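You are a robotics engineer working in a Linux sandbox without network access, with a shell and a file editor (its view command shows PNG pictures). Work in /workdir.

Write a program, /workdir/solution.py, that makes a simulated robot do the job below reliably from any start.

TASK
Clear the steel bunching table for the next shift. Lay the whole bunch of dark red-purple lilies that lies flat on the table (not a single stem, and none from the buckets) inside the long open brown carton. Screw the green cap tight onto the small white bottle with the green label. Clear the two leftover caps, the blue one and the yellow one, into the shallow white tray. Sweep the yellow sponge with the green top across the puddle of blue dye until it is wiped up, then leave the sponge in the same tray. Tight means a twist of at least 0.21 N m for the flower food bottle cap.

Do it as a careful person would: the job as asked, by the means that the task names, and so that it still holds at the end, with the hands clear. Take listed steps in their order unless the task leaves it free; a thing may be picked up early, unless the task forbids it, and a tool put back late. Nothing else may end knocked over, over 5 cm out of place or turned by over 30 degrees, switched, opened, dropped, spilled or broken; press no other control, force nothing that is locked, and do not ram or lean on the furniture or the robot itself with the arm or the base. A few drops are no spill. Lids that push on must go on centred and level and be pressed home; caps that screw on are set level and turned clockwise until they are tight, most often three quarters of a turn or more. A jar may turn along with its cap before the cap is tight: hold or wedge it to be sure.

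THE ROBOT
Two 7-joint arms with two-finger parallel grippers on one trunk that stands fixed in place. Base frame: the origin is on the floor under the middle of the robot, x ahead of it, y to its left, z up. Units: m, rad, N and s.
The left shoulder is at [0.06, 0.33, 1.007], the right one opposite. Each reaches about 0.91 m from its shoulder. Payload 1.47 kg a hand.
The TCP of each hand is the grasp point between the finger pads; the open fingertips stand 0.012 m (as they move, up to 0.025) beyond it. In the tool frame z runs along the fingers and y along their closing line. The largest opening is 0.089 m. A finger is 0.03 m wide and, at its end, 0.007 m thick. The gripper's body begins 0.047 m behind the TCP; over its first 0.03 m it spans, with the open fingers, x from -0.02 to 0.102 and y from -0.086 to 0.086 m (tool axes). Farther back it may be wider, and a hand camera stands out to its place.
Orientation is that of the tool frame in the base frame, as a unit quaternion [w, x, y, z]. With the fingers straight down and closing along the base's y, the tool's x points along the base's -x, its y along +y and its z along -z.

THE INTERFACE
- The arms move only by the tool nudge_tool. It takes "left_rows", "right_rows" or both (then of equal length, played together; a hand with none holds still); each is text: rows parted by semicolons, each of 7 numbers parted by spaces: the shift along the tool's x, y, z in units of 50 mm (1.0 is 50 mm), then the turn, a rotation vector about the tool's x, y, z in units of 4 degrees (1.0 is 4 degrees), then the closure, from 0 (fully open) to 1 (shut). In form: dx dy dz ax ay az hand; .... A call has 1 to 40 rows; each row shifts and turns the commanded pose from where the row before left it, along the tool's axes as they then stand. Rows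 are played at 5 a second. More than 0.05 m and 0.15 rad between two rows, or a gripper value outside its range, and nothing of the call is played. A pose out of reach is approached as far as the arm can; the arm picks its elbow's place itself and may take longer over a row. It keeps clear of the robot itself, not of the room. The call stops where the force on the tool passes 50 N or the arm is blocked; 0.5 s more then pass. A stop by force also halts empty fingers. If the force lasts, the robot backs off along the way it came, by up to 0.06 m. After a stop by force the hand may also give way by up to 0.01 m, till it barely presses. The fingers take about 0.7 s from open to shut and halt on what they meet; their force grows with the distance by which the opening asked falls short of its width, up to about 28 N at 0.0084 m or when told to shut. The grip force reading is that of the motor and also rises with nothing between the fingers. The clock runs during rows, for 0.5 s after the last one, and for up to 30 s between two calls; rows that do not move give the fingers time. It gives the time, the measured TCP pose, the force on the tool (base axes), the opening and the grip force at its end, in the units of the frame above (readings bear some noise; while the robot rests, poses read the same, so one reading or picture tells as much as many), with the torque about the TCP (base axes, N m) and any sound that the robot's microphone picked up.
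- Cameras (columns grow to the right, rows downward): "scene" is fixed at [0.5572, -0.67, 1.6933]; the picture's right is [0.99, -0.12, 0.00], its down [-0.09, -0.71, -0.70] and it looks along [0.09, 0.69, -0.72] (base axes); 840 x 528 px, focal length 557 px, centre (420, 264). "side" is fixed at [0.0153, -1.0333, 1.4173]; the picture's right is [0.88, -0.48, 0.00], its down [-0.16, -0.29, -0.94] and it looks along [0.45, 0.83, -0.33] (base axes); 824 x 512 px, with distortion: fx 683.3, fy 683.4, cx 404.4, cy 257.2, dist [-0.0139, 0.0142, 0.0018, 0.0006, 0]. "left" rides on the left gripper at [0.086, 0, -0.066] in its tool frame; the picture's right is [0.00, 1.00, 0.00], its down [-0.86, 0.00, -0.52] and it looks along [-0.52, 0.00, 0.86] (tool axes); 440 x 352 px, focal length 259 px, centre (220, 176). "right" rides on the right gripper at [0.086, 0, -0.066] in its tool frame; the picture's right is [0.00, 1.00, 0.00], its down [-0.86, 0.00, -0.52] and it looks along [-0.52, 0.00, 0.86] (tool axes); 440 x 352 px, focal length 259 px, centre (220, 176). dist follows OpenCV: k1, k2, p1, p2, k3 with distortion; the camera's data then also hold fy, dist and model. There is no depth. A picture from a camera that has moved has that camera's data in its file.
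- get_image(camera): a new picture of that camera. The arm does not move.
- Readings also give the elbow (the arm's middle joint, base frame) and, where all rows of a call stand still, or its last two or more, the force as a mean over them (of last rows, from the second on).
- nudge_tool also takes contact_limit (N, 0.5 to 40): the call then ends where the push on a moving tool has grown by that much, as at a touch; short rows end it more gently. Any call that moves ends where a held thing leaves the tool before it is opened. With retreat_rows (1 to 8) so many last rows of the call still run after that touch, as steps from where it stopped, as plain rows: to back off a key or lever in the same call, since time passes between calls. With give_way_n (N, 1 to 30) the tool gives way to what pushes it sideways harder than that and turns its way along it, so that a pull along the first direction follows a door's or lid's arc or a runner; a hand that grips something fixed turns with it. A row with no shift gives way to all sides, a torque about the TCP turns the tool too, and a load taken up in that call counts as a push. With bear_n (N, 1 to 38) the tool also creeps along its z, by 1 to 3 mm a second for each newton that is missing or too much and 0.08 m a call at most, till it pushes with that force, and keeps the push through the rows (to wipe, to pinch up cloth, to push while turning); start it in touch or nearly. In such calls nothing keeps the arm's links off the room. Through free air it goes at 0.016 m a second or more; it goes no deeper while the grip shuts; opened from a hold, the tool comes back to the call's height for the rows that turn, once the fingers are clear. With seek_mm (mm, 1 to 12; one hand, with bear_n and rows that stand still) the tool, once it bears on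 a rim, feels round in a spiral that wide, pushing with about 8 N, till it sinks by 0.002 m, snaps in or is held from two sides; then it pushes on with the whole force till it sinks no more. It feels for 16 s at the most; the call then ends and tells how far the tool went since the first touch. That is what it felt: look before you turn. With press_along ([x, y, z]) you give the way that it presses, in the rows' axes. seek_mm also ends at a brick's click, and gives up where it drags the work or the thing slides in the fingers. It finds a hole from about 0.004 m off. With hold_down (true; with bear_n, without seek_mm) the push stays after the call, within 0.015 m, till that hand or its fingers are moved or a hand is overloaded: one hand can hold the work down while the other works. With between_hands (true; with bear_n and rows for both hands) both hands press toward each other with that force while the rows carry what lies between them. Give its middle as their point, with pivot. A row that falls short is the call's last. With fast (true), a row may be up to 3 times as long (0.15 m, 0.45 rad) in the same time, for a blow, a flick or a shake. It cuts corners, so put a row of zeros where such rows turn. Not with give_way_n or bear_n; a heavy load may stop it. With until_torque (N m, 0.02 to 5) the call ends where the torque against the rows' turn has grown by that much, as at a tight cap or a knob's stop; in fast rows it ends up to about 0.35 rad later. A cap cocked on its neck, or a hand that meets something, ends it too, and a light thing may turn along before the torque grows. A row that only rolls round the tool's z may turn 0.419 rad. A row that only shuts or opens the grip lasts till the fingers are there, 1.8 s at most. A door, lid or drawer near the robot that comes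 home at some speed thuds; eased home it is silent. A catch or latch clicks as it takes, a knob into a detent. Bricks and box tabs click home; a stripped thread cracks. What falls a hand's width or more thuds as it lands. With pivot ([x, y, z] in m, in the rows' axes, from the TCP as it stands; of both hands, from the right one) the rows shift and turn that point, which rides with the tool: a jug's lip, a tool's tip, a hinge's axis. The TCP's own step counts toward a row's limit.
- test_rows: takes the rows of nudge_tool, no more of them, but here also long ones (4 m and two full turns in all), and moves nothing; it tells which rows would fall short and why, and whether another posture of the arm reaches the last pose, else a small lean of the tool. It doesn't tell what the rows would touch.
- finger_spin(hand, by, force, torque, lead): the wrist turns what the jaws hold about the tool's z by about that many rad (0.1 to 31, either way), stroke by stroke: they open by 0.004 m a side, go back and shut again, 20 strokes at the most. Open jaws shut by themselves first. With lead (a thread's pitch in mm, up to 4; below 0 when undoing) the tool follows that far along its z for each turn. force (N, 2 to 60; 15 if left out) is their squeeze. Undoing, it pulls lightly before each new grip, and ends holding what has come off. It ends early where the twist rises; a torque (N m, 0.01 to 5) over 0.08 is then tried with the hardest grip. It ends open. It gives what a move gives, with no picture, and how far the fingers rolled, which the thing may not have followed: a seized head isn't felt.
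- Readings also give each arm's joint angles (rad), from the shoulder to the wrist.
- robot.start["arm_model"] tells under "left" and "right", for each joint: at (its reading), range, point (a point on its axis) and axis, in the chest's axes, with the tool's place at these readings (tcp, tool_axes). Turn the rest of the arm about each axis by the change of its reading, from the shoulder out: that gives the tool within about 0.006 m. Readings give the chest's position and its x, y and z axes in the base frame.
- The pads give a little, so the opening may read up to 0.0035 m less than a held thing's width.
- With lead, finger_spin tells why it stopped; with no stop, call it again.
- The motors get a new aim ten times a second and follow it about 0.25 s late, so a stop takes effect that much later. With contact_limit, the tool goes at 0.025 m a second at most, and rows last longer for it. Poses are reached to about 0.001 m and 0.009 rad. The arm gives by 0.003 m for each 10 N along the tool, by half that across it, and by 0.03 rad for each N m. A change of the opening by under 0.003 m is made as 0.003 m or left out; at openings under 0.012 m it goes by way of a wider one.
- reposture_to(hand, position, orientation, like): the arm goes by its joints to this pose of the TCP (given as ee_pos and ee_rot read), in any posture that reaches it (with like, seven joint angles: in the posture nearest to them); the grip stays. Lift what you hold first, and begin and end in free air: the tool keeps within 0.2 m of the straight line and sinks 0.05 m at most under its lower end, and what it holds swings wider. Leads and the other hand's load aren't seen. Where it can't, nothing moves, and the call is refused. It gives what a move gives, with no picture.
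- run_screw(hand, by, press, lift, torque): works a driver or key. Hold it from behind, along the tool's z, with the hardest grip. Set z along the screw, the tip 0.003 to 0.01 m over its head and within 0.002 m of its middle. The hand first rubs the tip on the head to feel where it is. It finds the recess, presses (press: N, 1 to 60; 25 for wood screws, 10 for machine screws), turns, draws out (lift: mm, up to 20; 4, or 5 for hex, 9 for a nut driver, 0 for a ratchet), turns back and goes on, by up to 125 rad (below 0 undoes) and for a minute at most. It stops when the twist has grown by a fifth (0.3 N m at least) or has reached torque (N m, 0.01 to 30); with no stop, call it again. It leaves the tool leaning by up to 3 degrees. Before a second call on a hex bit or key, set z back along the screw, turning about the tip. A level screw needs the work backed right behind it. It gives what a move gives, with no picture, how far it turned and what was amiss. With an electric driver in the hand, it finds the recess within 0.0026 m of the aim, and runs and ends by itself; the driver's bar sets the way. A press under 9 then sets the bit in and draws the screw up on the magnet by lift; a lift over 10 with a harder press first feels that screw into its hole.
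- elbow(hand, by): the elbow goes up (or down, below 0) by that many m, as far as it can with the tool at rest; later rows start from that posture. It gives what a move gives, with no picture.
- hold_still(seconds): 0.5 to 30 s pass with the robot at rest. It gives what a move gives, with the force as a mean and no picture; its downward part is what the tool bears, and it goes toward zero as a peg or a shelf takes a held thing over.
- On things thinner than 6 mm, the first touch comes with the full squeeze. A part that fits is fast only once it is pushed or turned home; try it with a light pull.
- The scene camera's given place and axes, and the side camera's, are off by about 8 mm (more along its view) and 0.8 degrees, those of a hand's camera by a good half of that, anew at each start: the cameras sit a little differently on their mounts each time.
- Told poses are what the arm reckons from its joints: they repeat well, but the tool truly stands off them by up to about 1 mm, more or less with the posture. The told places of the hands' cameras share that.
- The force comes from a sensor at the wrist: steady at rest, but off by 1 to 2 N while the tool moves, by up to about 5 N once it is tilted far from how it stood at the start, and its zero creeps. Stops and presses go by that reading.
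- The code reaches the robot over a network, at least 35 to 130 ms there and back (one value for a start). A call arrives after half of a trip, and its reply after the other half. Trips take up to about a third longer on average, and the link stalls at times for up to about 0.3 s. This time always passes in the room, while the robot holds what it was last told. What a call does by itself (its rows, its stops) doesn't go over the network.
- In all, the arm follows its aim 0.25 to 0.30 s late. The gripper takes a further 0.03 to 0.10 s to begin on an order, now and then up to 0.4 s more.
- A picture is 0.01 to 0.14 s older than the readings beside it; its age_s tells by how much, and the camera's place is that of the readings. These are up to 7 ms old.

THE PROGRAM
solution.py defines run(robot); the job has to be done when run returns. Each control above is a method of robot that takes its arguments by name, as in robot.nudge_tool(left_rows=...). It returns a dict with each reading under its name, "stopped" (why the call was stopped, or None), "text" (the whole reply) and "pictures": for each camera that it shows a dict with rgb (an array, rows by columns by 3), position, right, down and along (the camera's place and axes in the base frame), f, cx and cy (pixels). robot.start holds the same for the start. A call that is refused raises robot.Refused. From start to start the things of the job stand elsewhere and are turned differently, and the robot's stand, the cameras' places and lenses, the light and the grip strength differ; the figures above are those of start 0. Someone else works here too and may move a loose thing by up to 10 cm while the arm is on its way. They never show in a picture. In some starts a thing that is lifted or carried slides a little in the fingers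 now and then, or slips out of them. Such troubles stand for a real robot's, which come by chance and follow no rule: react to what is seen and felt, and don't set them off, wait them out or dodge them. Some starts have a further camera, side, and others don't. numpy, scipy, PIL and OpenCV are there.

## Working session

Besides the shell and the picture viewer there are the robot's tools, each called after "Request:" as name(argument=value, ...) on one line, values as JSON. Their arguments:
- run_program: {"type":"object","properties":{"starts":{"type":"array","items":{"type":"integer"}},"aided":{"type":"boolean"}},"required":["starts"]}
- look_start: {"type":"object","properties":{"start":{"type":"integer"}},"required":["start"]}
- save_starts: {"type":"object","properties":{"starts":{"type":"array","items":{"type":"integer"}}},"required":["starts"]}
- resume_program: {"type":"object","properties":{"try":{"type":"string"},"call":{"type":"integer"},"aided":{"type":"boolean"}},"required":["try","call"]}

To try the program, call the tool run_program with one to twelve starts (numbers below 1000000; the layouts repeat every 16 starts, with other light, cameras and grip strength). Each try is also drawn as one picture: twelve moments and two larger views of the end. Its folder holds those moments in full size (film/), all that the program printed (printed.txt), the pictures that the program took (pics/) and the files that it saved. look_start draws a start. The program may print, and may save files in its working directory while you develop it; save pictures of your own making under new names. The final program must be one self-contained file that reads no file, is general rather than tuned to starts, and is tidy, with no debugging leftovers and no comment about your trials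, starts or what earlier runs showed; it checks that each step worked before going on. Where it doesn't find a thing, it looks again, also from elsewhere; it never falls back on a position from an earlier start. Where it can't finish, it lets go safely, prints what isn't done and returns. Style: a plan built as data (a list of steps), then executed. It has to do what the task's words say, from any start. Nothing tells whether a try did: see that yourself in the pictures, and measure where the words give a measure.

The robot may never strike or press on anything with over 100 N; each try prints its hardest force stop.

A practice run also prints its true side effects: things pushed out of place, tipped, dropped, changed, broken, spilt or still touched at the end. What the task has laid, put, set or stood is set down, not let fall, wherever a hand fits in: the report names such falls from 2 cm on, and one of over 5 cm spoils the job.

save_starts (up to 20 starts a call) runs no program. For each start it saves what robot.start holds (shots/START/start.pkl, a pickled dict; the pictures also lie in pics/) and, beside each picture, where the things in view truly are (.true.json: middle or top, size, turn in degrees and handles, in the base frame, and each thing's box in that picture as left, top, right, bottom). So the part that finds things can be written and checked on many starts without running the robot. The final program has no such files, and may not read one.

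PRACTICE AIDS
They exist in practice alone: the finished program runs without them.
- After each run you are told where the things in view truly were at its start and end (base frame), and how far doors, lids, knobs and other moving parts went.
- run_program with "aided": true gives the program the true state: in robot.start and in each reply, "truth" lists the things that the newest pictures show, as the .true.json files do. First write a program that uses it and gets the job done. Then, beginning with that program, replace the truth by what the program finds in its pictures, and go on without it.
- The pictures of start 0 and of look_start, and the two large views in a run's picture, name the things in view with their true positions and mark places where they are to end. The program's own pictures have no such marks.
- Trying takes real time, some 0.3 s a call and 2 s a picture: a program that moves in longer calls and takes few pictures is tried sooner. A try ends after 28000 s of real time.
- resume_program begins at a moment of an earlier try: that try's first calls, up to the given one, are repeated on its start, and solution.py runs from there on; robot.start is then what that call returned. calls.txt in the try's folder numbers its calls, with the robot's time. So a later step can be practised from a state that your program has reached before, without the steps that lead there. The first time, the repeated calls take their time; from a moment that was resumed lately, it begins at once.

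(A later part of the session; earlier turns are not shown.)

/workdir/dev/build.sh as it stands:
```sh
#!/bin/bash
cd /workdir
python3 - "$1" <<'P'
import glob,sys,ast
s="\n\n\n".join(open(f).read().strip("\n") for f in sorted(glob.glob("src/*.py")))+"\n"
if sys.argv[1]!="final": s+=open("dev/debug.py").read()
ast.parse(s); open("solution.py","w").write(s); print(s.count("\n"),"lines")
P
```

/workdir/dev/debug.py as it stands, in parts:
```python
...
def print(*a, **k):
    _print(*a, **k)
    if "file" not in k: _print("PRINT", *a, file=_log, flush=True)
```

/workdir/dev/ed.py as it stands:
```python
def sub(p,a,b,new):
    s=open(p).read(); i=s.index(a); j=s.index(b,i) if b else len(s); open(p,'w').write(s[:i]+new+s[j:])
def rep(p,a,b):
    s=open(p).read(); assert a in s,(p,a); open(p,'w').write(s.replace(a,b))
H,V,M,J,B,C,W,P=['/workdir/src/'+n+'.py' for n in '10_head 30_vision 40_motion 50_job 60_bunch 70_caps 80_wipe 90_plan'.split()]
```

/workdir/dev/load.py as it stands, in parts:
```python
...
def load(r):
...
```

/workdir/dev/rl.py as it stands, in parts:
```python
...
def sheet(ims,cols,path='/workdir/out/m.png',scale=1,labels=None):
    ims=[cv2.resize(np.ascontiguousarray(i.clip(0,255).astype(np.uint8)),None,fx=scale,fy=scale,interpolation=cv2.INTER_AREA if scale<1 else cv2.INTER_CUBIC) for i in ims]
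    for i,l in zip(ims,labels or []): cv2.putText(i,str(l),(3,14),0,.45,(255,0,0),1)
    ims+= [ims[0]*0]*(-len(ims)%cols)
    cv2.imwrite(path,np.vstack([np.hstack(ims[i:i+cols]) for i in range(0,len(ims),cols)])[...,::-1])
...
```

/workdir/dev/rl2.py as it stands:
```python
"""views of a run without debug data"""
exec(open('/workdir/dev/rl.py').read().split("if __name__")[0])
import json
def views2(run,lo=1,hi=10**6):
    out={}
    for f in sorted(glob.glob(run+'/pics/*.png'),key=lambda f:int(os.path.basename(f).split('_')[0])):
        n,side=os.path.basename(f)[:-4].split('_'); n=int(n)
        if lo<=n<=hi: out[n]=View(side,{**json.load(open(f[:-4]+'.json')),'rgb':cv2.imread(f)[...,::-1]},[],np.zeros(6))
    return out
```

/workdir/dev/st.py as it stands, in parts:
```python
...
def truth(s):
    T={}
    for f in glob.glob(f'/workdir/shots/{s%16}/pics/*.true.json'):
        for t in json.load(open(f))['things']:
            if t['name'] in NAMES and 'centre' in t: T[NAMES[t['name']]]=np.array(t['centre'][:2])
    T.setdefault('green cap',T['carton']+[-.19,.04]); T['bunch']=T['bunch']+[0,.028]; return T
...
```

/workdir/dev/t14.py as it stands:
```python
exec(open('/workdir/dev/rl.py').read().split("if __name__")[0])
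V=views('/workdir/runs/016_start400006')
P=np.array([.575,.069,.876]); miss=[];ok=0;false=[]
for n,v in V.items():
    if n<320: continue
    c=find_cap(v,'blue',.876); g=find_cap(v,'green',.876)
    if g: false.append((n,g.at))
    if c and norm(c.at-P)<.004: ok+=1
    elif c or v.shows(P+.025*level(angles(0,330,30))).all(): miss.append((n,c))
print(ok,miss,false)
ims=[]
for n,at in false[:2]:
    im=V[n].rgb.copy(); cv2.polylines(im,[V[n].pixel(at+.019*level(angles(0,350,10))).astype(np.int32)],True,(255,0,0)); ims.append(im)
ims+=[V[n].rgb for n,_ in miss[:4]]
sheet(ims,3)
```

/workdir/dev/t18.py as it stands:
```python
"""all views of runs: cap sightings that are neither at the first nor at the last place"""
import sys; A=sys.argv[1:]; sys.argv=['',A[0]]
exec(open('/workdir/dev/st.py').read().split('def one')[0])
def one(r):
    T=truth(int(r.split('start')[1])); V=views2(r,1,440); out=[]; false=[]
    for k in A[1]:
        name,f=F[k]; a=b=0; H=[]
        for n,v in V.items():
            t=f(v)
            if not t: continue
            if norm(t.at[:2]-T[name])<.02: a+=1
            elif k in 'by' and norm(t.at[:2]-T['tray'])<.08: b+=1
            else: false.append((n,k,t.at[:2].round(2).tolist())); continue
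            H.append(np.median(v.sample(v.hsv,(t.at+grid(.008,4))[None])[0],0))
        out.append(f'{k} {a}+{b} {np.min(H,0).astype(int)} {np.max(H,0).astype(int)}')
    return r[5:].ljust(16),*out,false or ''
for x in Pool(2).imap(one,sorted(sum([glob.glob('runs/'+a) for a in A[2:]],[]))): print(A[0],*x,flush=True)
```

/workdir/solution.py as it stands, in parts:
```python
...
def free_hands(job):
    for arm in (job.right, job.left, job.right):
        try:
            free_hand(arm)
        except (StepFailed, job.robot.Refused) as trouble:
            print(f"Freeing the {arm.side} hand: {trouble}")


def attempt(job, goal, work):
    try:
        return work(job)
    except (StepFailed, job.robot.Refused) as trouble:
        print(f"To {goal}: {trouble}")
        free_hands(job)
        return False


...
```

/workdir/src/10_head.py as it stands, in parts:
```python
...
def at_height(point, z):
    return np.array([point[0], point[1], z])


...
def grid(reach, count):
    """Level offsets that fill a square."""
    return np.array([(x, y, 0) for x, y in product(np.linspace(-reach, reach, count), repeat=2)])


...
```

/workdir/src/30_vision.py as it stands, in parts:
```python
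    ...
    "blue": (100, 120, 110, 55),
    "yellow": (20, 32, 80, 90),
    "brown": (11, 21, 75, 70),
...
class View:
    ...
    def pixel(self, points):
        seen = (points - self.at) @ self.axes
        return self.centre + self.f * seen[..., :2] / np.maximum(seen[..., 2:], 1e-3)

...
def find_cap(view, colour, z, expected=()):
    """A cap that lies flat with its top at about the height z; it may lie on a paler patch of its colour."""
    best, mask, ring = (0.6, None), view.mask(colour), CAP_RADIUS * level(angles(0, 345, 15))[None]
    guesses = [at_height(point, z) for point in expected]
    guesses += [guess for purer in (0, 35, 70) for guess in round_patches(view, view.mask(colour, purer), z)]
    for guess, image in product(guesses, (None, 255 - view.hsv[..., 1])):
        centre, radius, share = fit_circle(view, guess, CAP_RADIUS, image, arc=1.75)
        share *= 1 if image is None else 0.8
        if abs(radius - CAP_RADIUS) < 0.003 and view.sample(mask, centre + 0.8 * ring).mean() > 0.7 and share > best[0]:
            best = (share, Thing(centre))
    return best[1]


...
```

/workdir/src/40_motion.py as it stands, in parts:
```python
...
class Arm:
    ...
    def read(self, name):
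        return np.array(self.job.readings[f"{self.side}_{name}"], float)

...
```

```bash
cd /workdir; sed -i 's/"yellow": (20, 32, 80, 90)/"yellow": (20, 38, 70, 100)/; s/for purer in (0, 35, 70)/for purer in (0, 40, 75)/' src/30_vision.py; python3 dev/t18.py w yb 018_start473835 018_start210767; python3 dev/t18.py o y '018*' '016*' | cut -c1-150; python3 dev/t14.py;  python3 dev/t18.py o t 018_start473835 018_start210767
```

```text
w 018_start210767  y 26+7 [ 23 106 210] [ 33 211 254] b 16+10 [107 120 128] [111 224 253] 
w 018_start473835  y 25+7 [ 23  72 221] [ 38 207 249] b 18+7 [108 136 156] [112 212 255] 
o 016_start1010    y 29+6 [ 21 162 144] [ 24 254 255] 
o 016_start1015    y 25+6 [ 22 185 162] [ 24 253 233] 
o 016_start1023    y 24+5 [ 22 153 145] [ 24 255 254] 
o 016_start123459  y 23+5 [ 22 206 164] [ 24 255 225] 
o 016_start2000    y 24+5 [ 22 183 158] [ 24 253 243] 
o 016_start250014  y 27+6 [ 22 192 160] [ 24 255 224] 
o 016_start3004    y 26+6 [ 21 115 156] [ 27 254 247] 
o 016_start400006  y 35+0 [ 22 179 177] [ 24 251 246] 
o 016_start654328  y 27+5 [ 22 194 152] [ 24 255 247] 
o 016_start77777   y 21+5 [ 22 206 170] [ 24 255 226] 
o 016_start88893   y 28+6 [ 22 184 184] [ 24 255 242] 
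o 016_start999993  y 22+6 [ 22 210 162] [ 25 254 239] 
o 018_start131972  y 27+6 [ 21 158 136] [ 27 254 255] 
o 018_start193274  y 26+5 [ 22 177 154] [ 24 253 234] 
o 018_start195059  y 21+6 [ 22 203 164] [ 24 255 242] 
o 018_start210767  y 26+7 [ 21 152 182] [ 31 254 255] 
o 018_start254322  y 30+5 [ 22 196 136] [ 24 255 246] 
o 018_start354006  y 24+6 [ 22 201 161] [ 24 255 251] 
o 018_start473835  y 25+9 [ 21 114 195] [ 26 254 240] 
o 018_start506281  y 24+6 [ 22 174 154] [ 29 254 242] 
o 018_start516480  y 28+6 [ 22 190 179] [ 24 254 253] 
o 018_start521244  y 26+5 [ 22 198 166] [ 24 255 226] 
o 018_start661902  y 27+5 [ 22 187 176] [ 24 255 240] 
o 018_start696757  y 24+6 [ 22 183 146] [ 24 255 255] 
227 [] [(362, array([ 0.533 , -0.1488,  0.876 ])), (2122, array([ 0.5344, -0.1502,  0.876 ]))]
o 018_start210767  t 18+0 [ 2  1 99] [150 166 255] 
o 018_start473835  t 16+0 [38  2 70] [126  70 255] 
```

```bash
cd /workdir; cat > dev/t19.py <<'E'
import sys; sys.argv=['','o']
exec(open('/workdir/dev/st.py').read().split('def one')[0])
ims=[];L=[]
for r in sorted(glob.glob('runs/'+os.environ.get('R','018')+'*')):
    T=truth(int(r.split('start')[1])); N=len(open(r+'/calls.txt').readlines()); V=views2(r,N-85,N); o=[]; last=[]
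    for n,v in V.items():
        if v.side!='left' or v.at[1]<.06 or v.at[1]>.22 or abs(v.at[1]-.15)<.02: continue
        P=(at_height(T['carton']+[-.28,.13],.86)+grid(.08,61)*[1,1.5,1]).reshape(61,61,3); uv=v.pixel(P).astype(int); h=v.hsv[uv[...,1],uv[...,0]].reshape(-1,3)
        k=(h[:,0]>=96)&(h[:,0]<=120); s=np.sort(h[:,1]*k); o.append((n,int(s[-1]),int(s[-200])));last.append((n,v))
    print(r[14:],o)
    n,v=last[-1]; u=v.pixel(at_height(T['carton']+[-.29,.09],.86)); ims.append(cv2.getRectSubPix(v.rgb,(160,120),tuple(map(float,u)))); L.append(r[14:])
    v=list(V.values())[-1]; u=v.pixel(at_height(T['tray']+[.05,.1],.88)); ims.append(cv2.resize(cv2.getRectSubPix(v.rgb,(320,240),tuple(map(float,u))),(160,120),interpolation=cv2.INTER_AREA)); L.append('')
sheet(ims,6,scale=1.4,labels=L)
E
python3 dev/t19.py
```

```text
131972 [(348, 119, 108)]Traceback (most recent call last):
  File "/workdir/dev/t19.py", line 8, in <module>
    P=(at_height(T['carton']+[-.28,.13],.86)+grid(.08,61)*[1,1.5,1]).reshape(61,61,3); uv=v.pixel(P).astype(int); h=v.hsv[uv[...,1],uv[...,0]].reshape(-1,3)
                                                                                                                    ~~~~~^^^^^^^^^^^^^^^^^^^^^
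IndexError: index 399 is out of bounds for axis 0 with size 352
```

```bash
cd /workdir; wc -l runs/018_start131972/calls.txt; tail -2 runs/018_start131972/calls.txt; ls runs/018_start131972/pics/*.png | tail -9 | xargs -n1 basename | tr '\n' ' '; sed -i "s/N=len(open(r+'\/calls.txt').readlines())/N=int(open(r+'\/calls.txt').readlines()[-1].split()[0])/; s/ or abs(v.at\[1\]-.15)<.02/ or abs(v.at[1]-.15)<.02 or v.at[2]<1.3/" dev/t19.py; python3 dev/t19.py
```

```text
377 runs/018_start131972/calls.txt
376 578.0 s nudge_tool
377 583.4 s reposture_to
338_right.png 341_right.png 348_left.png 351_left.png 361_right.png 389_left.png 392_left.png 413_right.png 414_right.png 131972 [(348, 119, 108)]
193274 [(309, 122, 110)]
195059 [(303, 130, 114)]
210767 [(367, 117, 105)]
254322 [(354, 122, 110)]
354006 [(306, 130, 113)]
473835 []Traceback (most recent call last):
  File "/workdir/dev/t19.py", line 11, in <module>
    n,v=last[-1]; u=v.pixel(at_height(T['carton']+[-.29,.09],.86)); ims.append(cv2.getRectSubPix(v.rgb,(160,120),tuple(map(float,u)))); L.append(r[14:])
        ~~~~^^^^
IndexError: list index out of range
```

```bash
cd /workdir; sed -i "s/V=views2(r,N-85,N)/V=dict(list(views2(r,N-45).items())[-9:])/" dev/t19.py; python3 dev/t19.py
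```

```text
131972 [(348, 119, 108), (389, 10, 8), (392, 10, 7)]
193274 [(309, 122, 110), (341, 8, 6), (345, 8, 6)]
195059 [(303, 130, 114), (332, 9, 6), (335, 11, 8)]
210767 [(367, 117, 105), (395, 17, 15), (398, 18, 15)]
254322 [(354, 122, 110), (388, 8, 6), (392, 9, 7)]
354006 [(306, 130, 113), (342, 10, 6), (346, 10, 7)]
473835 [(1193, 108, 99), (1229, 8, 5), (1233, 16, 15)]
506281 [(323, 148, 128), (357, 8, 5), (360, 11, 8)]
516480 [(319, 133, 116), (353, 18, 7), (356, 9, 6)]
521244 [(310, 149, 130), (343, 9, 6), (346, 9, 7)]
661902 [(319, 138, 120), (350, 8, 6), (354, 9, 8)]
696757 [(315, 151, 142), (351, 9, 6), (355, 11, 7)]
```

```bash
cd /workdir; cat > /tmp/e.py <<'E'
exec(open('/workdir/dev/ed.py').read())
rep(P,'except (StepFailed, job.robot.Refused) as trouble:','except Exception as trouble:')
rep(P,'''def attempt(job, goal, work):
''','''def attempt(job, goal, work):
    """Gives the work's result; whatever goes wrong in it, the hands are freed safely."""
''')
E
python3 /tmp/e.py; dev/build.sh final; python3 dev/mock.py 11 | cut -c1-150; awk 'length>120' solution.py; rm -rf bak/src_019; cp -r src bak/src_019; cp solution.py bak/solution_019.py; python3 -c "
import random; random.seed(19); print([random.randrange(400,62000)*16+l for l in (1,7,8,13,11,4,15,2,10,6,14,5)])"
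```

```text
1717 lines
== 11/None calls 368 pics 44 elb 34 rep 0 t 406 cpu 14 qmax [0.6 0.6] dye 0 high [0.23, 0.19, 0.01, 0.05, 0.05, 0.05] 
    #122 lay_bunch>lower_bunch>lower: HIT carton -0.001
[716417, 51751, 829432, 945309, 552155, 132948, 542751, 215586, 419050, 370438, 561310, 309813]
```

Request:
run_program(starts=[716417,51751,829432,945309,552155,132948,542751,215586,419050,370438,561310,309813])

```text
start 716417: the program ran to its end; ended at 493 s after 319 calls; force stops 0; side effects: none; picture: runs/020_start716417/film.png
truly, at the start (base frame, m): alstroemeria bunch middle [0.549, 0.423, 0.9], turned -88.0 degrees; open bouquet carton middle [0.85, -0.05, 0.922], turned -90.0 degrees; flower food bottle middle [0.672, -0.165, 0.944], turned 165.0 degrees; blue dye bottle cap middle [0.67, 0.19, 0.868], turned -90.0 degrees; ornament tray middle [0.58, -0.31, 0.877], turned 0.0 degrees; buffer bottle cap middle [0.67, 0.09, 0.868], turned -90.0 degrees; sponge middle [0.528, -0.156, 0.876]; chrysanthemum bunch middle [0.72, 0.392, 1.137], turned -135.0 degrees
truly, at the end (base frame, m): alstroemeria bunch middle [0.848, -0.004, 0.907], turned -101.0 degrees; open bouquet carton middle [0.85, -0.05, 0.922], turned -90.0 degrees; flower food bottle middle [0.671, -0.164, 0.944], turned 165.0 degrees; blue dye bottle cap middle [0.63, -0.282, 0.872], turned -66.0 degrees; ornament tray middle [0.58, -0.31, 0.877], turned 0.0 degrees; buffer bottle cap middle [0.632, -0.337, 0.872], turned 150.0 degrees; sponge middle [0.537, -0.31, 0.88]; daisy bunch middle [0.72, -0.499, 1.137], turned 135.0 degrees; chrysanthemum bunch middle [0.72, 0.392, 1.137], turned -135.0 degrees; chrysanthemum bunch middle [0.72, 0.551, 1.137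], turned 135.0 degrees; daisy bunch middle [0.72, -0.658, 1.137], turned -135.0 degrees; flower food bottle cap middle [0.671, -0.164, 1.024], turned -38.0 degrees
All done.

start 51751: the program ran to its end; ended at 521 s after 338 calls; force stops 0; side effects: none; picture: runs/020_start51751/film.png
truly, at the start (base frame, m): alstroemeria bunch middle [0.549, 0.473, 0.9], turned -88.0 degrees; open bouquet carton middle [0.85, 0.0, 0.922], turned -90.0 degrees; flower food bottle middle [0.626, -0.059, 0.944], turned -6.0 degrees; blue dye bottle cap middle [0.67, 0.24, 0.868], turned -90.0 degrees; ornament tray middle [0.566, -0.241, 0.877], turned -1.0 degrees; buffer bottle cap middle [0.67, 0.14, 0.868], turned -90.0 degrees; sponge middle [0.51, -0.067, 0.876]
truly, at the end (base frame, m): alstroemeria bunch middle [0.858, 0.04, 0.904], turned -104.0 degrees; open bouquet carton middle [0.85, 0.0, 0.922], turned -90.0 degrees; flower food bottle middle [0.627, -0.057, 0.944], turned -8.0 degrees; blue dye bottle cap middle [0.617, -0.27, 0.872], turned -108.0 degrees; ornament tray middle [0.566, -0.241, 0.877], turned -1.0 degrees; buffer bottle cap middle [0.617, -0.214, 0.872], turned -70.0 degrees; sponge middle [0.534, -0.238, 0.88]; chrysanthemum bunch middle [0.72, 0.442, 1.137], turned -135.0 degrees; daisy bunch middle [0.72, -0.449, 1.137], turned 135.0 degrees; chrysanthemum bunch middle [0.72, 0.601, 1.137], turned 135.0 degrees
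All done.

start 829432: the program ran to its end; ended at 512 s after 325 calls; force stops 0; side effects: none; picture: runs/020_start829432/film.png
truly, at the start (base frame, m): alstroemeria bunch middle [0.549, 0.423, 0.9], turned -88.0 degrees; open bouquet carton middle [0.85, -0.05, 0.922], turned -90.0 degrees; flower food bottle middle [0.679, -0.132, 0.944], turned -87.0 degrees; blue dye bottle cap middle [0.67, 0.19, 0.868], turned -90.0 degrees; ornament tray middle [0.58, -0.31, 0.877], turned 0.0 degrees; buffer bottle cap middle [0.67, 0.09, 0.868], turned -90.0 degrees; sponge middle [0.507, -0.136, 0.876]
truly, at the end (base frame, m): alstroemeria bunch middle [0.85, -0.006, 0.907], turned -101.0 degrees; open bouquet carton middle [0.85, -0.05, 0.922], turned -90.0 degrees; flower food bottle middle [0.68, -0.13, 0.944], turned -87.0 degrees; blue dye bottle cap middle [0.631, -0.34, 0.872], turned 168.0 degrees; ornament tray middle [0.58, -0.31, 0.877], turned 0.0 degrees; buffer bottle cap middle [0.632, -0.284, 0.872], turned -74.0 degrees; sponge middle [0.54, -0.31, 0.88]; chrysanthemum bunch middle [0.721, 0.392, 1.137], turned -135.0 degrees; daisy bunch middle [0.72, -0.499, 1.137], turned 135.0 degrees; chrysanthemum bunch middle [0.721, 0.551, 1.137], turned 135.0 degrees
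All done.

start 945309: the program ran to its end; ended at 553 s after 341 calls; force stops 0; side effects: none; picture: runs/020_start945309/film.png
truly, at the start (base frame, m): alstroemeria bunch middle [0.549, 0.473, 0.9], turned -88.0 degrees; open bouquet carton middle [0.85, 0.0, 0.922], turned -90.0 degrees; flower food bottle middle [0.634, -0.067, 0.944], turned 40.0 degrees; blue dye bottle cap middle [0.67, 0.24, 0.868], turned -90.0 degrees; ornament tray middle [0.611, -0.225, 0.877], turned -1.0 degrees; buffer bottle cap middle [0.67, 0.14, 0.868], turned -90.0 degrees; sponge middle [0.491, -0.055, 0.876]
truly, at the end (base frame, m): alstroemeria bunch middle [0.856, 0.038, 0.904], turned -95.0 degrees; open bouquet carton middle [0.85, 0.0, 0.922], turned -90.0 degrees; flower food bottle middle [0.634, -0.067, 0.944], turned 41.0 degrees; blue dye bottle cap middle [0.66, -0.196, 0.872], turned -80.0 degrees; ornament tray middle [0.611, -0.225, 0.877], turned -1.0 degrees; buffer bottle cap middle [0.66, -0.253, 0.872], turned 145.0 degrees; sponge middle [0.576, -0.224, 0.88]; daisy bunch middle [0.72, -0.449, 1.137], turned 135.0 degrees; chrysanthemum bunch middle [0.721, 0.442, 1.137], turned -135.0 degrees; chrysanthemum bunch middle [0.721, 0.601, 1.137], turned 135.0 degrees
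All done.

start 552155: the program ran to its end; ended at 646 s after 397 calls; force stops 0; side effects: none; picture: runs/020_start552155/film.png
truly, at the start (base frame, m): alstroemeria bunch middle [0.599, 0.373, 0.9], turned -88.0 degrees; open bouquet carton middle [0.9, -0.1, 0.922], turned -90.0 degrees; flower food bottle middle [0.731, -0.189, 0.944], turned -9.0 degrees; blue dye bottle cap middle [0.72, 0.14, 0.868], turned -90.0 degrees; ornament tray middle [0.63, -0.36, 0.877], turned 0.0 degrees; buffer bottle cap middle [0.72, 0.04, 0.868], turned -90.0 degrees; sponge middle [0.537, -0.105, 0.876]
truly, at the end (base frame, m): alstroemeria bunch middle [0.895, -0.046, 0.904], turned -100.0 degrees; open bouquet carton middle [0.901, -0.095, 0.922], turned -90.0 degrees; flower food bottle middle [0.729, -0.191, 0.944], turned -13.0 degrees; blue dye bottle cap middle [0.68, -0.333, 0.872], turned -69.0 degrees; ornament tray middle [0.63, -0.36, 0.877], turned 0.0 degrees; buffer bottle cap middle [0.68, -0.387, 0.872], turned 67.0 degrees; sponge middle [0.586, -0.361, 0.88]; chrysanthemum bunch middle [0.771, 0.501, 1.137], turned 135.0 degrees; daisy bunch middle [0.77, -0.549, 1.137], turned 135.0 degrees; chrysanthemum bunch middle [0.771, 0.342, 1.137], turned -135.0 degrees
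To put the yellow cap in the tray: the yellow cap slipped out
To put the yellow cap in the tray: not done yet
All done.

start 132948: the program ran to its end; ended at 558 s after 360 calls; force stops 0; side effects: none; picture: runs/020_start132948/film.png
truly, at the start (base frame, m): alstroemeria bunch middle [0.599, 0.473, 0.9], turned -88.0 degrees; open bouquet carton middle [0.9, 0.0, 0.922], turned -90.0 degrees; flower food bottle middle [0.678, -0.034, 0.944], turned -75.0 degrees; blue dye bottle cap middle [0.72, 0.24, 0.868], turned -90.0 degrees; ornament tray middle [0.63, -0.26, 0.877], turned 0.0 degrees; buffer bottle cap middle [0.72, 0.14, 0.868], turned -90.0 degrees; sponge middle [0.577, -0.017, 0.876]
truly, at the end (base frame, m): alstroemeria bunch middle [0.901, 0.053, 0.904], turned -101.0 degrees; open bouquet carton middle [0.901, 0.007, 0.922], turned -90.0 degrees; flower food bottle middle [0.677, -0.036, 0.944], turned -75.0 degrees; blue dye bottle cap middle [0.573, -0.234, 0.872], turned -140.0 degrees; ornament tray middle [0.63, -0.26, 0.877], turned 0.0 degrees; buffer bottle cap middle [0.577, -0.288, 0.872], turned -124.0 degrees; sponge middle [0.663, -0.262, 0.88]; chrysanthemum bunch middle [0.77, 0.442, 1.137], turned -135.0 degrees; daisy bunch middle [0.77, -0.449, 1.137], turned 135.0 degrees; chrysanthemum bunch middle [0.77, 0.601, 1.137], turned 135.0 degrees; daisy bunch middle [0.77, -0.608, 1.137], turned -135.0 degrees
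All done.

start 542751: the program ran to its end; ended at 550 s after 347 calls; force stops 0; side effects: none; picture: runs/020_start542751/film.png
truly, at the start (base frame, m): alstroemeria bunch middle [0.599, 0.423, 0.9], turned -88.0 degrees; open bouquet carton middle [0.9, -0.05, 0.922], turned -90.0 degrees; flower food bottle middle [0.687, -0.168, 0.944], turned 75.0 degrees; blue dye bottle cap middle [0.72, 0.19, 0.868], turned -90.0 degrees; ornament tray middle [0.63, -0.31, 0.877], turned 0.0 degrees; buffer bottle cap middle [0.72, 0.09, 0.868], turned -90.0 degrees; sponge middle [0.539, -0.17, 0.876]
truly, at the end (base frame, m): alstroemeria bunch middle [0.894, 0.008, 0.904], turned -100.0 degrees; open bouquet carton middle [0.9, -0.045, 0.922], turned -90.0 degrees; flower food bottle middle [0.687, -0.167, 0.944], turned 77.0 degrees; blue dye bottle cap middle [0.681, -0.284, 0.872], turned -74.0 degrees; ornament tray middle [0.63, -0.31, 0.877], turned 0.0 degrees; buffer bottle cap middle [0.68, -0.337, 0.872], turned 152.0 degrees; sponge middle [0.594, -0.308, 0.88]; daisy bunch middle [0.77, -0.499, 1.137], turned 135.0 degrees; chrysanthemum bunch middle [0.771, 0.392, 1.137], turned -135.0 degrees; chrysanthemum bunch middle [0.771, 0.551, 1.137], turned 135.0 degrees; daisy bunch middle [0.77, -0.659, 1.137], turned -135.0 degrees; flower food bottle cap middle [0.687, -0.167, 1.024], turned -23.0 degrees
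All done.

start 215586: the program ran to its end; ended at 584 s after 357 calls; force stops 0; side effects: none; picture: runs/020_start215586/film.png
truly, at the start (base frame, m): alstroemeria bunch middle [0.599, 0.423, 0.9], turned -88.0 degrees; open bouquet carton middle [0.9, -0.05, 0.922], turned -90.0 degrees; flower food bottle middle [0.67, -0.124, 0.944], turned 18.0 degrees; blue dye bottle cap middle [0.72, 0.19, 0.868], turned -90.0 degrees; ornament tray middle [0.63, -0.31, 0.877], turned 0.0 degrees; buffer bottle cap middle [0.72, 0.09, 0.868], turned -90.0 degrees; sponge middle [0.544, -0.081, 0.876]
truly, at the end (base frame, m): alstroemeria bunch middle [0.893, 0.009, 0.904], turned -100.0 degrees; open bouquet carton middle [0.9, -0.044, 0.922], turned -90.0 degrees; flower food bottle middle [0.669, -0.124, 0.944], turned 19.0 degrees; blue dye bottle cap middle [0.678, -0.281, 0.872], turned -64.0 degrees; ornament tray middle [0.63, -0.31, 0.877], turned 0.0 degrees; buffer bottle cap middle [0.681, -0.337, 0.872], turned 152.0 degrees; sponge middle [0.588, -0.309, 0.88]; daisy bunch middle [0.77, -0.499, 1.137], turned 135.0 degrees; chrysanthemum bunch middle [0.771, 0.392, 1.137], turned -135.0 degrees; chrysanthemum bunch middle [0.771, 0.551, 1.137], turned 135.0 degrees; daisy bunch middle [0.77, -0.659, 1.137], turned -135.0 degrees
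All done.

start 419050: the program ran to its end; ended at 492 s after 325 calls; force stops 0; side effects: none; picture: runs/020_start419050/film.png
truly, at the start (base frame, m): alstroemeria bunch middle [0.549, 0.473, 0.9], turned -88.0 degrees; open bouquet carton middle [0.85, 0.0, 0.922], turned -90.0 degrees; flower food bottle middle [0.628, -0.115, 0.944], turned -85.0 degrees; blue dye bottle cap middle [0.67, 0.24, 0.868], turned -90.0 degrees; ornament tray middle [0.58, -0.26, 0.877], turned 0.0 degrees; buffer bottle cap middle [0.67, 0.14, 0.868], turned -90.0 degrees; sponge middle [0.502, -0.057, 0.876]
truly, at the end (base frame, m): alstroemeria bunch middle [0.858, 0.041, 0.904], turned -103.0 degrees; open bouquet carton middle [0.85, 0.0, 0.922], turned -90.0 degrees; flower food bottle middle [0.628, -0.115, 0.944], turned -83.0 degrees; blue dye bottle cap middle [0.525, -0.232, 0.872], turned 178.0 degrees; ornament tray middle [0.58, -0.26, 0.877], turned 0.0 degrees; buffer bottle cap middle [0.524, -0.285, 0.872], turned -166.0 degrees; sponge middle [0.618, -0.258, 0.88]; chrysanthemum bunch middle [0.721, 0.442, 1.137], turned -135.0 degrees; daisy bunch middle [0.72, -0.449, 1.137], turned 135.0 degrees; chrysanthemum bunch middle [0.721, 0.601, 1.137], turned 135.0 degrees; flower food bottle cap middle [0.628, -0.115, 1.024], turned -20.0 degrees
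All done.

start 370438: the program ran to its end; ended at 777 s after 524 calls; force stops 0; side effects: none; picture: runs/020_start370438/film.png
truly, at the start (base frame, m): alstroemeria bunch middle [0.549, 0.423, 0.9], turned -88.0 degrees; open bouquet carton middle [0.85, -0.05, 0.922], turned -90.0 degrees; flower food bottle middle [0.609, -0.099, 0.944], turned 83.0 degrees; blue dye bottle cap middle [0.67, 0.19, 0.868], turned -90.0 degrees; ornament tray middle [0.589, -0.252, 0.877], turned 1.0 degrees; buffer bottle cap middle [0.67, 0.09, 0.868], turned -90.0 degrees; sponge middle [0.52, -0.11, 0.876]
truly, at the end (base frame, m): alstroemeria bunch middle [0.85, -0.002, 0.907], turned -101.0 degrees; open bouquet carton middle [0.85, -0.05, 0.922], turned -90.0 degrees; flower food bottle middle [0.608, -0.098, 0.944], turned 76.0 degrees; blue dye bottle cap middle [0.641, -0.225, 0.872], turned -70.0 degrees; ornament tray middle [0.589, -0.252, 0.877], turned 1.0 degrees; buffer bottle cap middle [0.639, -0.278, 0.872], turned 146.0 degrees; sponge middle [0.549, -0.253, 0.88]; chrysanthemum bunch middle [0.72, 0.392, 1.137], turned -135.0 degrees; daisy bunch middle [0.72, -0.499, 1.137], turned 135.0 degrees; chrysanthemum bunch middle [0.72, 0.551, 1.137], turned 135.0 degrees; daisy bunch middle [0.72, -0.658, 1.137], turned -135.0 degrees
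To wipe up the dye: it found no way there; nothing moved
Freeing the right hand: it found no way there; nothing moved
Freeing the right hand: it found no way there; nothing moved
To wipe up the dye: not done yet
To wipe up the dye: it found no way there; nothing moved
Freeing the right hand: it found no way there; nothing moved
Freeing the right hand: it found no way there; nothing moved
To wipe up the dye: not done yet
To wipe up the dye: it found no way there; nothing moved
Freeing the right hand: it found no way there; nothing moved
Freeing the right hand: it found no way there; nothing moved
To wipe up the dye: not done yet
To wipe up the dye: it found no way there; nothing moved
Freeing the right hand: it found no way there; nothing moved
Freeing the right hand: it found no way there; nothing moved
To wipe up the dye: not done yet
To leave the sponge in the tray: it found no way there; nothing moved
Freeing the right hand: it found no way there; nothing moved
Freeing the right hand: it found no way there; nothing moved
To leave the sponge in the tray: the sponge is not to be seen
Freeing the right hand: it found no way there; nothing moved
To leave the sponge in the tray: not done yet
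Not done: wipe up the dye

start 561310: the program ran to its end; ended at 496 s after 326 calls; force stops 0; side effects: none; picture: runs/020_start561310/film.png
truly, at the start (base frame, m): alstroemeria bunch middle [0.549, 0.423, 0.9], turned -88.0 degrees; open bouquet carton middle [0.85, -0.05, 0.922], turned -90.0 degrees; flower food bottle middle [0.617, -0.089, 0.944], turned 111.0 degrees; blue dye bottle cap middle [0.67, 0.19, 0.868], turned -90.0 degrees; ornament tray middle [0.551, -0.275, 0.877], turned 3.0 degrees; buffer bottle cap middle [0.67, 0.09, 0.868], turned -90.0 degrees; sponge middle [0.498, -0.1, 0.876]
truly, at the end (base frame, m): alstroemeria bunch middle [0.852, -0.003, 0.907], turned -101.0 degrees; open bouquet carton middle [0.85, -0.05, 0.922], turned -90.0 degrees; flower food bottle middle [0.616, -0.089, 0.944], turned 108.0 degrees; blue dye bottle cap middle [0.603, -0.243, 0.872], turned -72.0 degrees; ornament tray middle [0.551, -0.275, 0.877], turned 3.0 degrees; buffer bottle cap middle [0.602, -0.296, 0.872], turned 163.0 degrees; sponge middle [0.52, -0.273, 0.88]; daisy bunch middle [0.72, -0.499, 1.137], turned 135.0 degrees; chrysanthemum bunch middle [0.721, 0.392, 1.137], turned -135.0 degrees; chrysanthemum bunch middle [0.721, 0.551, 1.137], turned 135.0 degrees; daisy bunch middle [0.72, -0.659, 1.137], turned -135.0 degrees
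All done.

start 309813: the program ran to its end; ended at 501 s after 334 calls; force stops 0; side effects: none; picture: runs/020_start309813/film.png
truly, at the start (base frame, m): alstroemeria bunch middle [0.549, 0.423, 0.9], turned -88.0 degrees; open bouquet carton middle [0.85, -0.05, 0.922], turned -90.0 degrees; flower food bottle middle [0.636, -0.095, 0.944], turned 13.0 degrees; blue dye bottle cap middle [0.67, 0.19, 0.868], turned -90.0 degrees; ornament tray middle [0.58, -0.31, 0.877], turned 0.0 degrees; buffer bottle cap middle [0.67, 0.09, 0.868], turned -90.0 degrees; sponge middle [0.507, -0.069, 0.876]
truly, at the end (base frame, m): alstroemeria bunch middle [0.848, -0.004, 0.904], turned -101.0 degrees; open bouquet carton middle [0.85, -0.05, 0.922], turned -90.0 degrees; flower food bottle middle [0.637, -0.095, 0.944], turned 14.0 degrees; blue dye bottle cap middle [0.626, -0.279, 0.872], turned -66.0 degrees; ornament tray middle [0.58, -0.31, 0.877], turned 0.0 degrees; buffer bottle cap middle [0.63, -0.335, 0.872], turned 160.0 degrees; sponge middle [0.539, -0.308, 0.88]; daisy bunch middle [0.72, -0.499, 1.137], turned 135.0 degrees; chrysanthemum bunch middle [0.721, 0.392, 1.137], turned -135.0 degrees; chrysanthemum bunch middle [0.721, 0.551, 1.137], turned 135.0 degrees; daisy bunch middle [0.72, -0.659, 1.137], turned -135.0 degrees
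All done.
```

```bash
cd /workdir; r=runs/020_start370438; grep -n reposture $r/calls.txt | head -30 | cut -d: -f2- | tr '\n' ';'; echo; n=$(grep reposture $r/calls.txt | awk '$1>250{print $1; exit}'); sed -n "$((n-22)),$((n+14))p" $r/calls.txt | tr '\n' ';'; echo; ls $r/film; for d in runs/020* runs/018*; do echo -n "$(grep -c reposture $d/calls.txt) "; done
```

```text
476 731.7 s reposture_to;
454 694.3 s elbow;455 694.4 s test_rows;456 696.4 s nudge_tool;457 696.5 s test_rows;458 698.5 s nudge_tool;459 699.7 s elbow;460 699.7 s test_rows;461 702.4 s nudge_tool;462 703.3 s elbow;463 703.3 s test_rows;464 705.8 s nudge_tool;465 715.1 s nudge_tool;466 716.8 s nudge_tool;467 718.2 s nudge_tool;468 719.2 s nudge_tool;469 720.1 s elbow;470 720.2 s test_rows;471 722.6 s nudge_tool;472 723.9 s elbow;473 723.9 s test_rows;474 726.4 s nudge_tool;475 727.2 s nudge_tool;476 731.7 s reposture_to;477 731.8 s test_rows;478 733.8 s nudge_tool;479 733.9 s test_rows;480 736.0 s nudge_tool;481 737.2 s nudge_tool;482 737.5 s get_image;483 740.8 s elbow;484 740.8 s test_rows;485 743.2 s nudge_tool;486 743.4 s test_rows;487 745.8 s nudge_tool;488 745.9 s get_image;489 748.9 s nudge_tool;490 750.4 s nudge_tool;
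00_0s.png
01_22s.png
02_52s.png
03_81s.png
04_134s.png
05_176s.png
06_235s.png
07_313s.png
08_400s.png
09_495s.png
10_646s.png
11_777s.png
0 0 0 1 0 0 0 0 0 0 0 0 1 0 0 0 0 0 0 0 0 0 0 0 
```

View /workdir/runs/020_start370438/film.png

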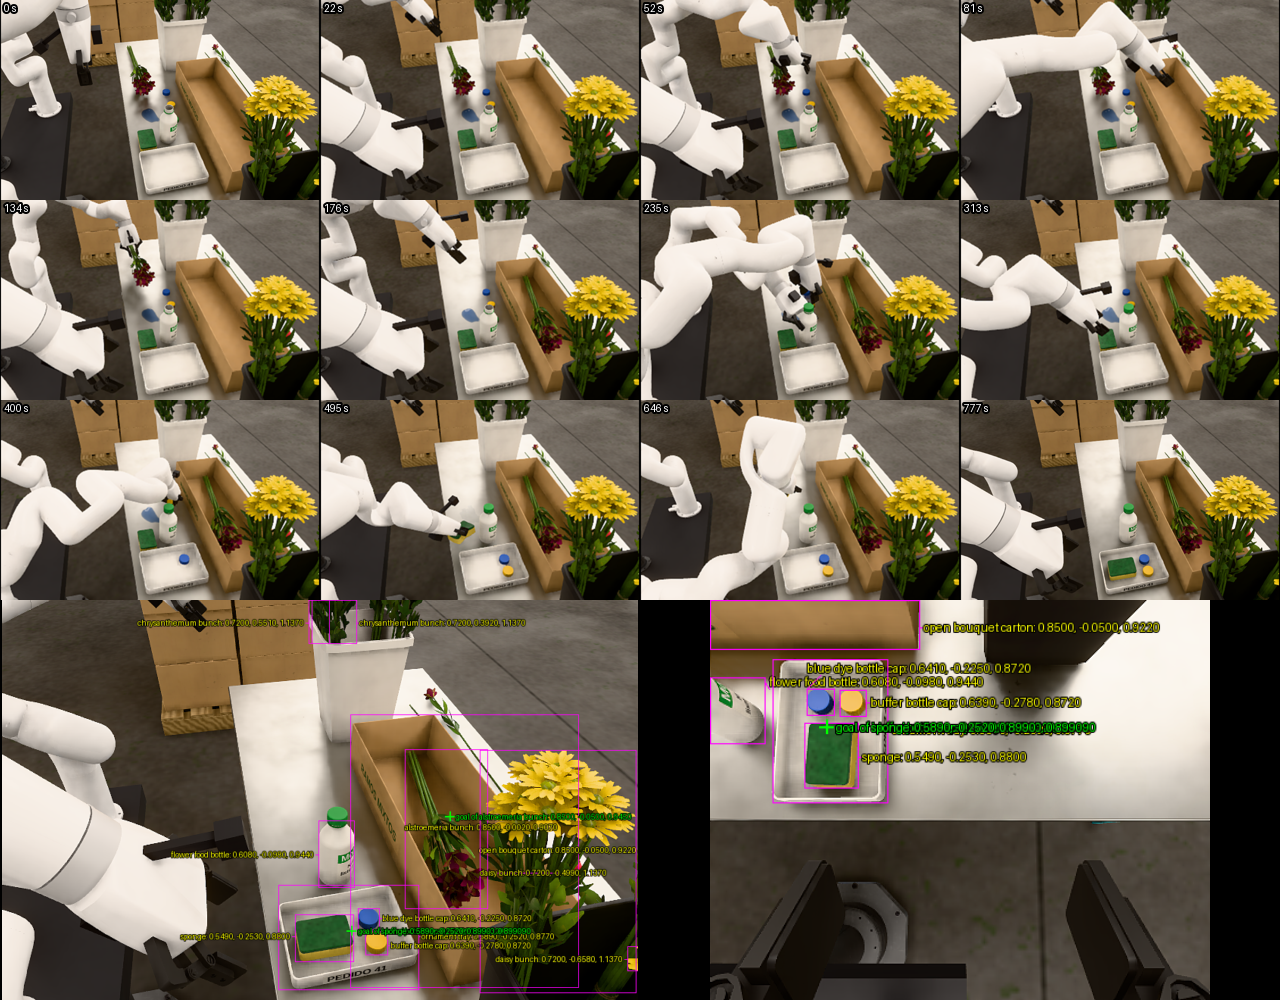

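```bash
cd /workdir; sed -n 308,375p runs/020_start370438/calls.txt | sed 's/ s / /; s/nudge_tool/N/; s/test_rows/T/' | tr '\n' ';'; python3 - <<'E'
import pickle
print(); print(pickle.load(open('/workdir/shots/0/start.pkl','rb'))['arm_model']['right']['range'])
E
```

```text
308 496.1 elbow;309 496.1 T;310 498.7 N;311 499.6 elbow;312 499.7 T;313 503.2 N;314 504.5 elbow;315 504.5 T;316 505.6 N;317 506.9 elbow;318 506.9 T;319 508.0 N;320 509.9 elbow;321 509.9 T;322 513.1 N;323 515.0 elbow;324 515.0 T;325 518.4 N;326 519.4 N;327 521.3 N;328 522.2 N;329 523.2 N;330 524.9 elbow;331 524.9 T;332 527.8 N;333 529.2 elbow;334 529.3 T;335 532.1 N;336 533.0 elbow;337 533.1 T;338 536.7 N;339 538.0 elbow;340 538.1 T;341 540.5 N;342 541.4 elbow;343 541.5 T;344 543.9 N;345 545.1 elbow;346 545.2 T;347 546.2 N;348 548.3 elbow;349 548.3 T;350 551.6 N;351 552.8 elbow;352 552.9 T;353 555.9 N;354 557.0 elbow;355 557.1 T;356 560.1 N;357 561.1 N;358 563.1 N;359 564.3 N;360 565.7 N;361 567.9 elbow;362 568.0 T;363 571.2 N;364 572.9 elbow;365 572.9 T;366 576.0 N;367 576.9 elbow;368 576.9 T;369 581.0 N;370 582.4 elbow;371 582.5 T;372 585.3 N;373 586.2 elbow;374 586.3 T;375 589.1 N;
[[-3.05433, 3.05433], [-2.02458, 2.05949], [-3.05433, 3.05433], [-0.05236, 3.15905], [-3.05433, 3.05433], [-1.65806, 3.10669], [-3.05433, 3.05433]]
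```

```bash
cd /workdir; dev/build.sh; sed -n 270,308p runs/020_start370438/calls.txt | sed 's/ s / /; s/nudge_tool/N/; s/test_rows/T/' | tr '\n' ';'
```

```text
1771 lines
270 434.6 T;271 435.4 N;272 435.5 get_image;273 438.1 T;274 440.3 N;275 441.6 elbow;276 441.6 T;277 444.2 N;278 444.3 get_image;279 448.1 elbow;280 448.1 T;281 450.7 N;282 452.1 elbow;283 452.2 T;284 455.4 N;285 455.4 get_image;286 459.3 elbow;287 459.4 T;288 462.8 N;289 462.8 T;290 466.1 N;291 466.1 get_image;292 469.1 N;293 470.7 N;294 471.8 N;295 472.7 T;296 475.6 N;297 475.6 T;298 478.5 N;299 478.5 T;300 481.3 N;301 482.3 N;302 484.3 N;303 489.3 N;304 490.5 N;305 492.3 elbow;306 492.4 T;307 495.1 N;308 496.1 elbow;
```

Request:
run_program(starts=[370438])

```text
start 370438: the program ran to its end; ended at 647 s after 409 calls; force stops 0; side effects: none; picture: runs/021_start370438/film.png
truly, at the start (base frame, m): alstroemeria bunch middle [0.549, 0.423, 0.9], turned -88.0 degrees; open bouquet carton middle [0.85, -0.05, 0.922], turned -90.0 degrees; flower food bottle middle [0.609, -0.099, 0.944], turned 83.0 degrees; blue dye bottle cap middle [0.67, 0.19, 0.868], turned -90.0 degrees; ornament tray middle [0.589, -0.252, 0.877], turned 1.0 degrees; buffer bottle cap middle [0.67, 0.09, 0.868], turned -90.0 degrees; sponge middle [0.52, -0.11, 0.876]
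truly, at the end (base frame, m): alstroemeria bunch middle [0.85, -0.005, 0.907], turned -101.0 degrees; open bouquet carton middle [0.85, -0.05, 0.922], turned -90.0 degrees; flower food bottle middle [0.608, -0.099, 0.944], turned 78.0 degrees; blue dye bottle cap middle [0.642, -0.223, 0.872], turned -70.0 degrees; ornament tray middle [0.589, -0.252, 0.877], turned 1.0 degrees; buffer bottle cap middle [0.64, -0.276, 0.872], turned 146.0 degrees; sponge middle [0.548, -0.252, 0.88]; daisy bunch middle [0.72, -0.499, 1.137], turned 135.0 degrees; chrysanthemum bunch middle [0.72, 0.392, 1.137], turned -135.0 degrees; chrysanthemum bunch middle [0.72, 0.551, 1.137], turned 135.0 degrees; daisy bunch middle [0.72, -0.658, 1.137], turned -135.0 degrees
To wipe up the dye: it found no way there; nothing moved
Freeing the right hand: it found no way there; nothing moved
Freeing the right hand: it found no way there; nothing moved
To wipe up the dye: not done yet
To wipe up the dye: it found no way there; nothing moved
Freeing the right hand: it found no way there; nothing moved
To wipe up the dye: not done yet
All done.
```

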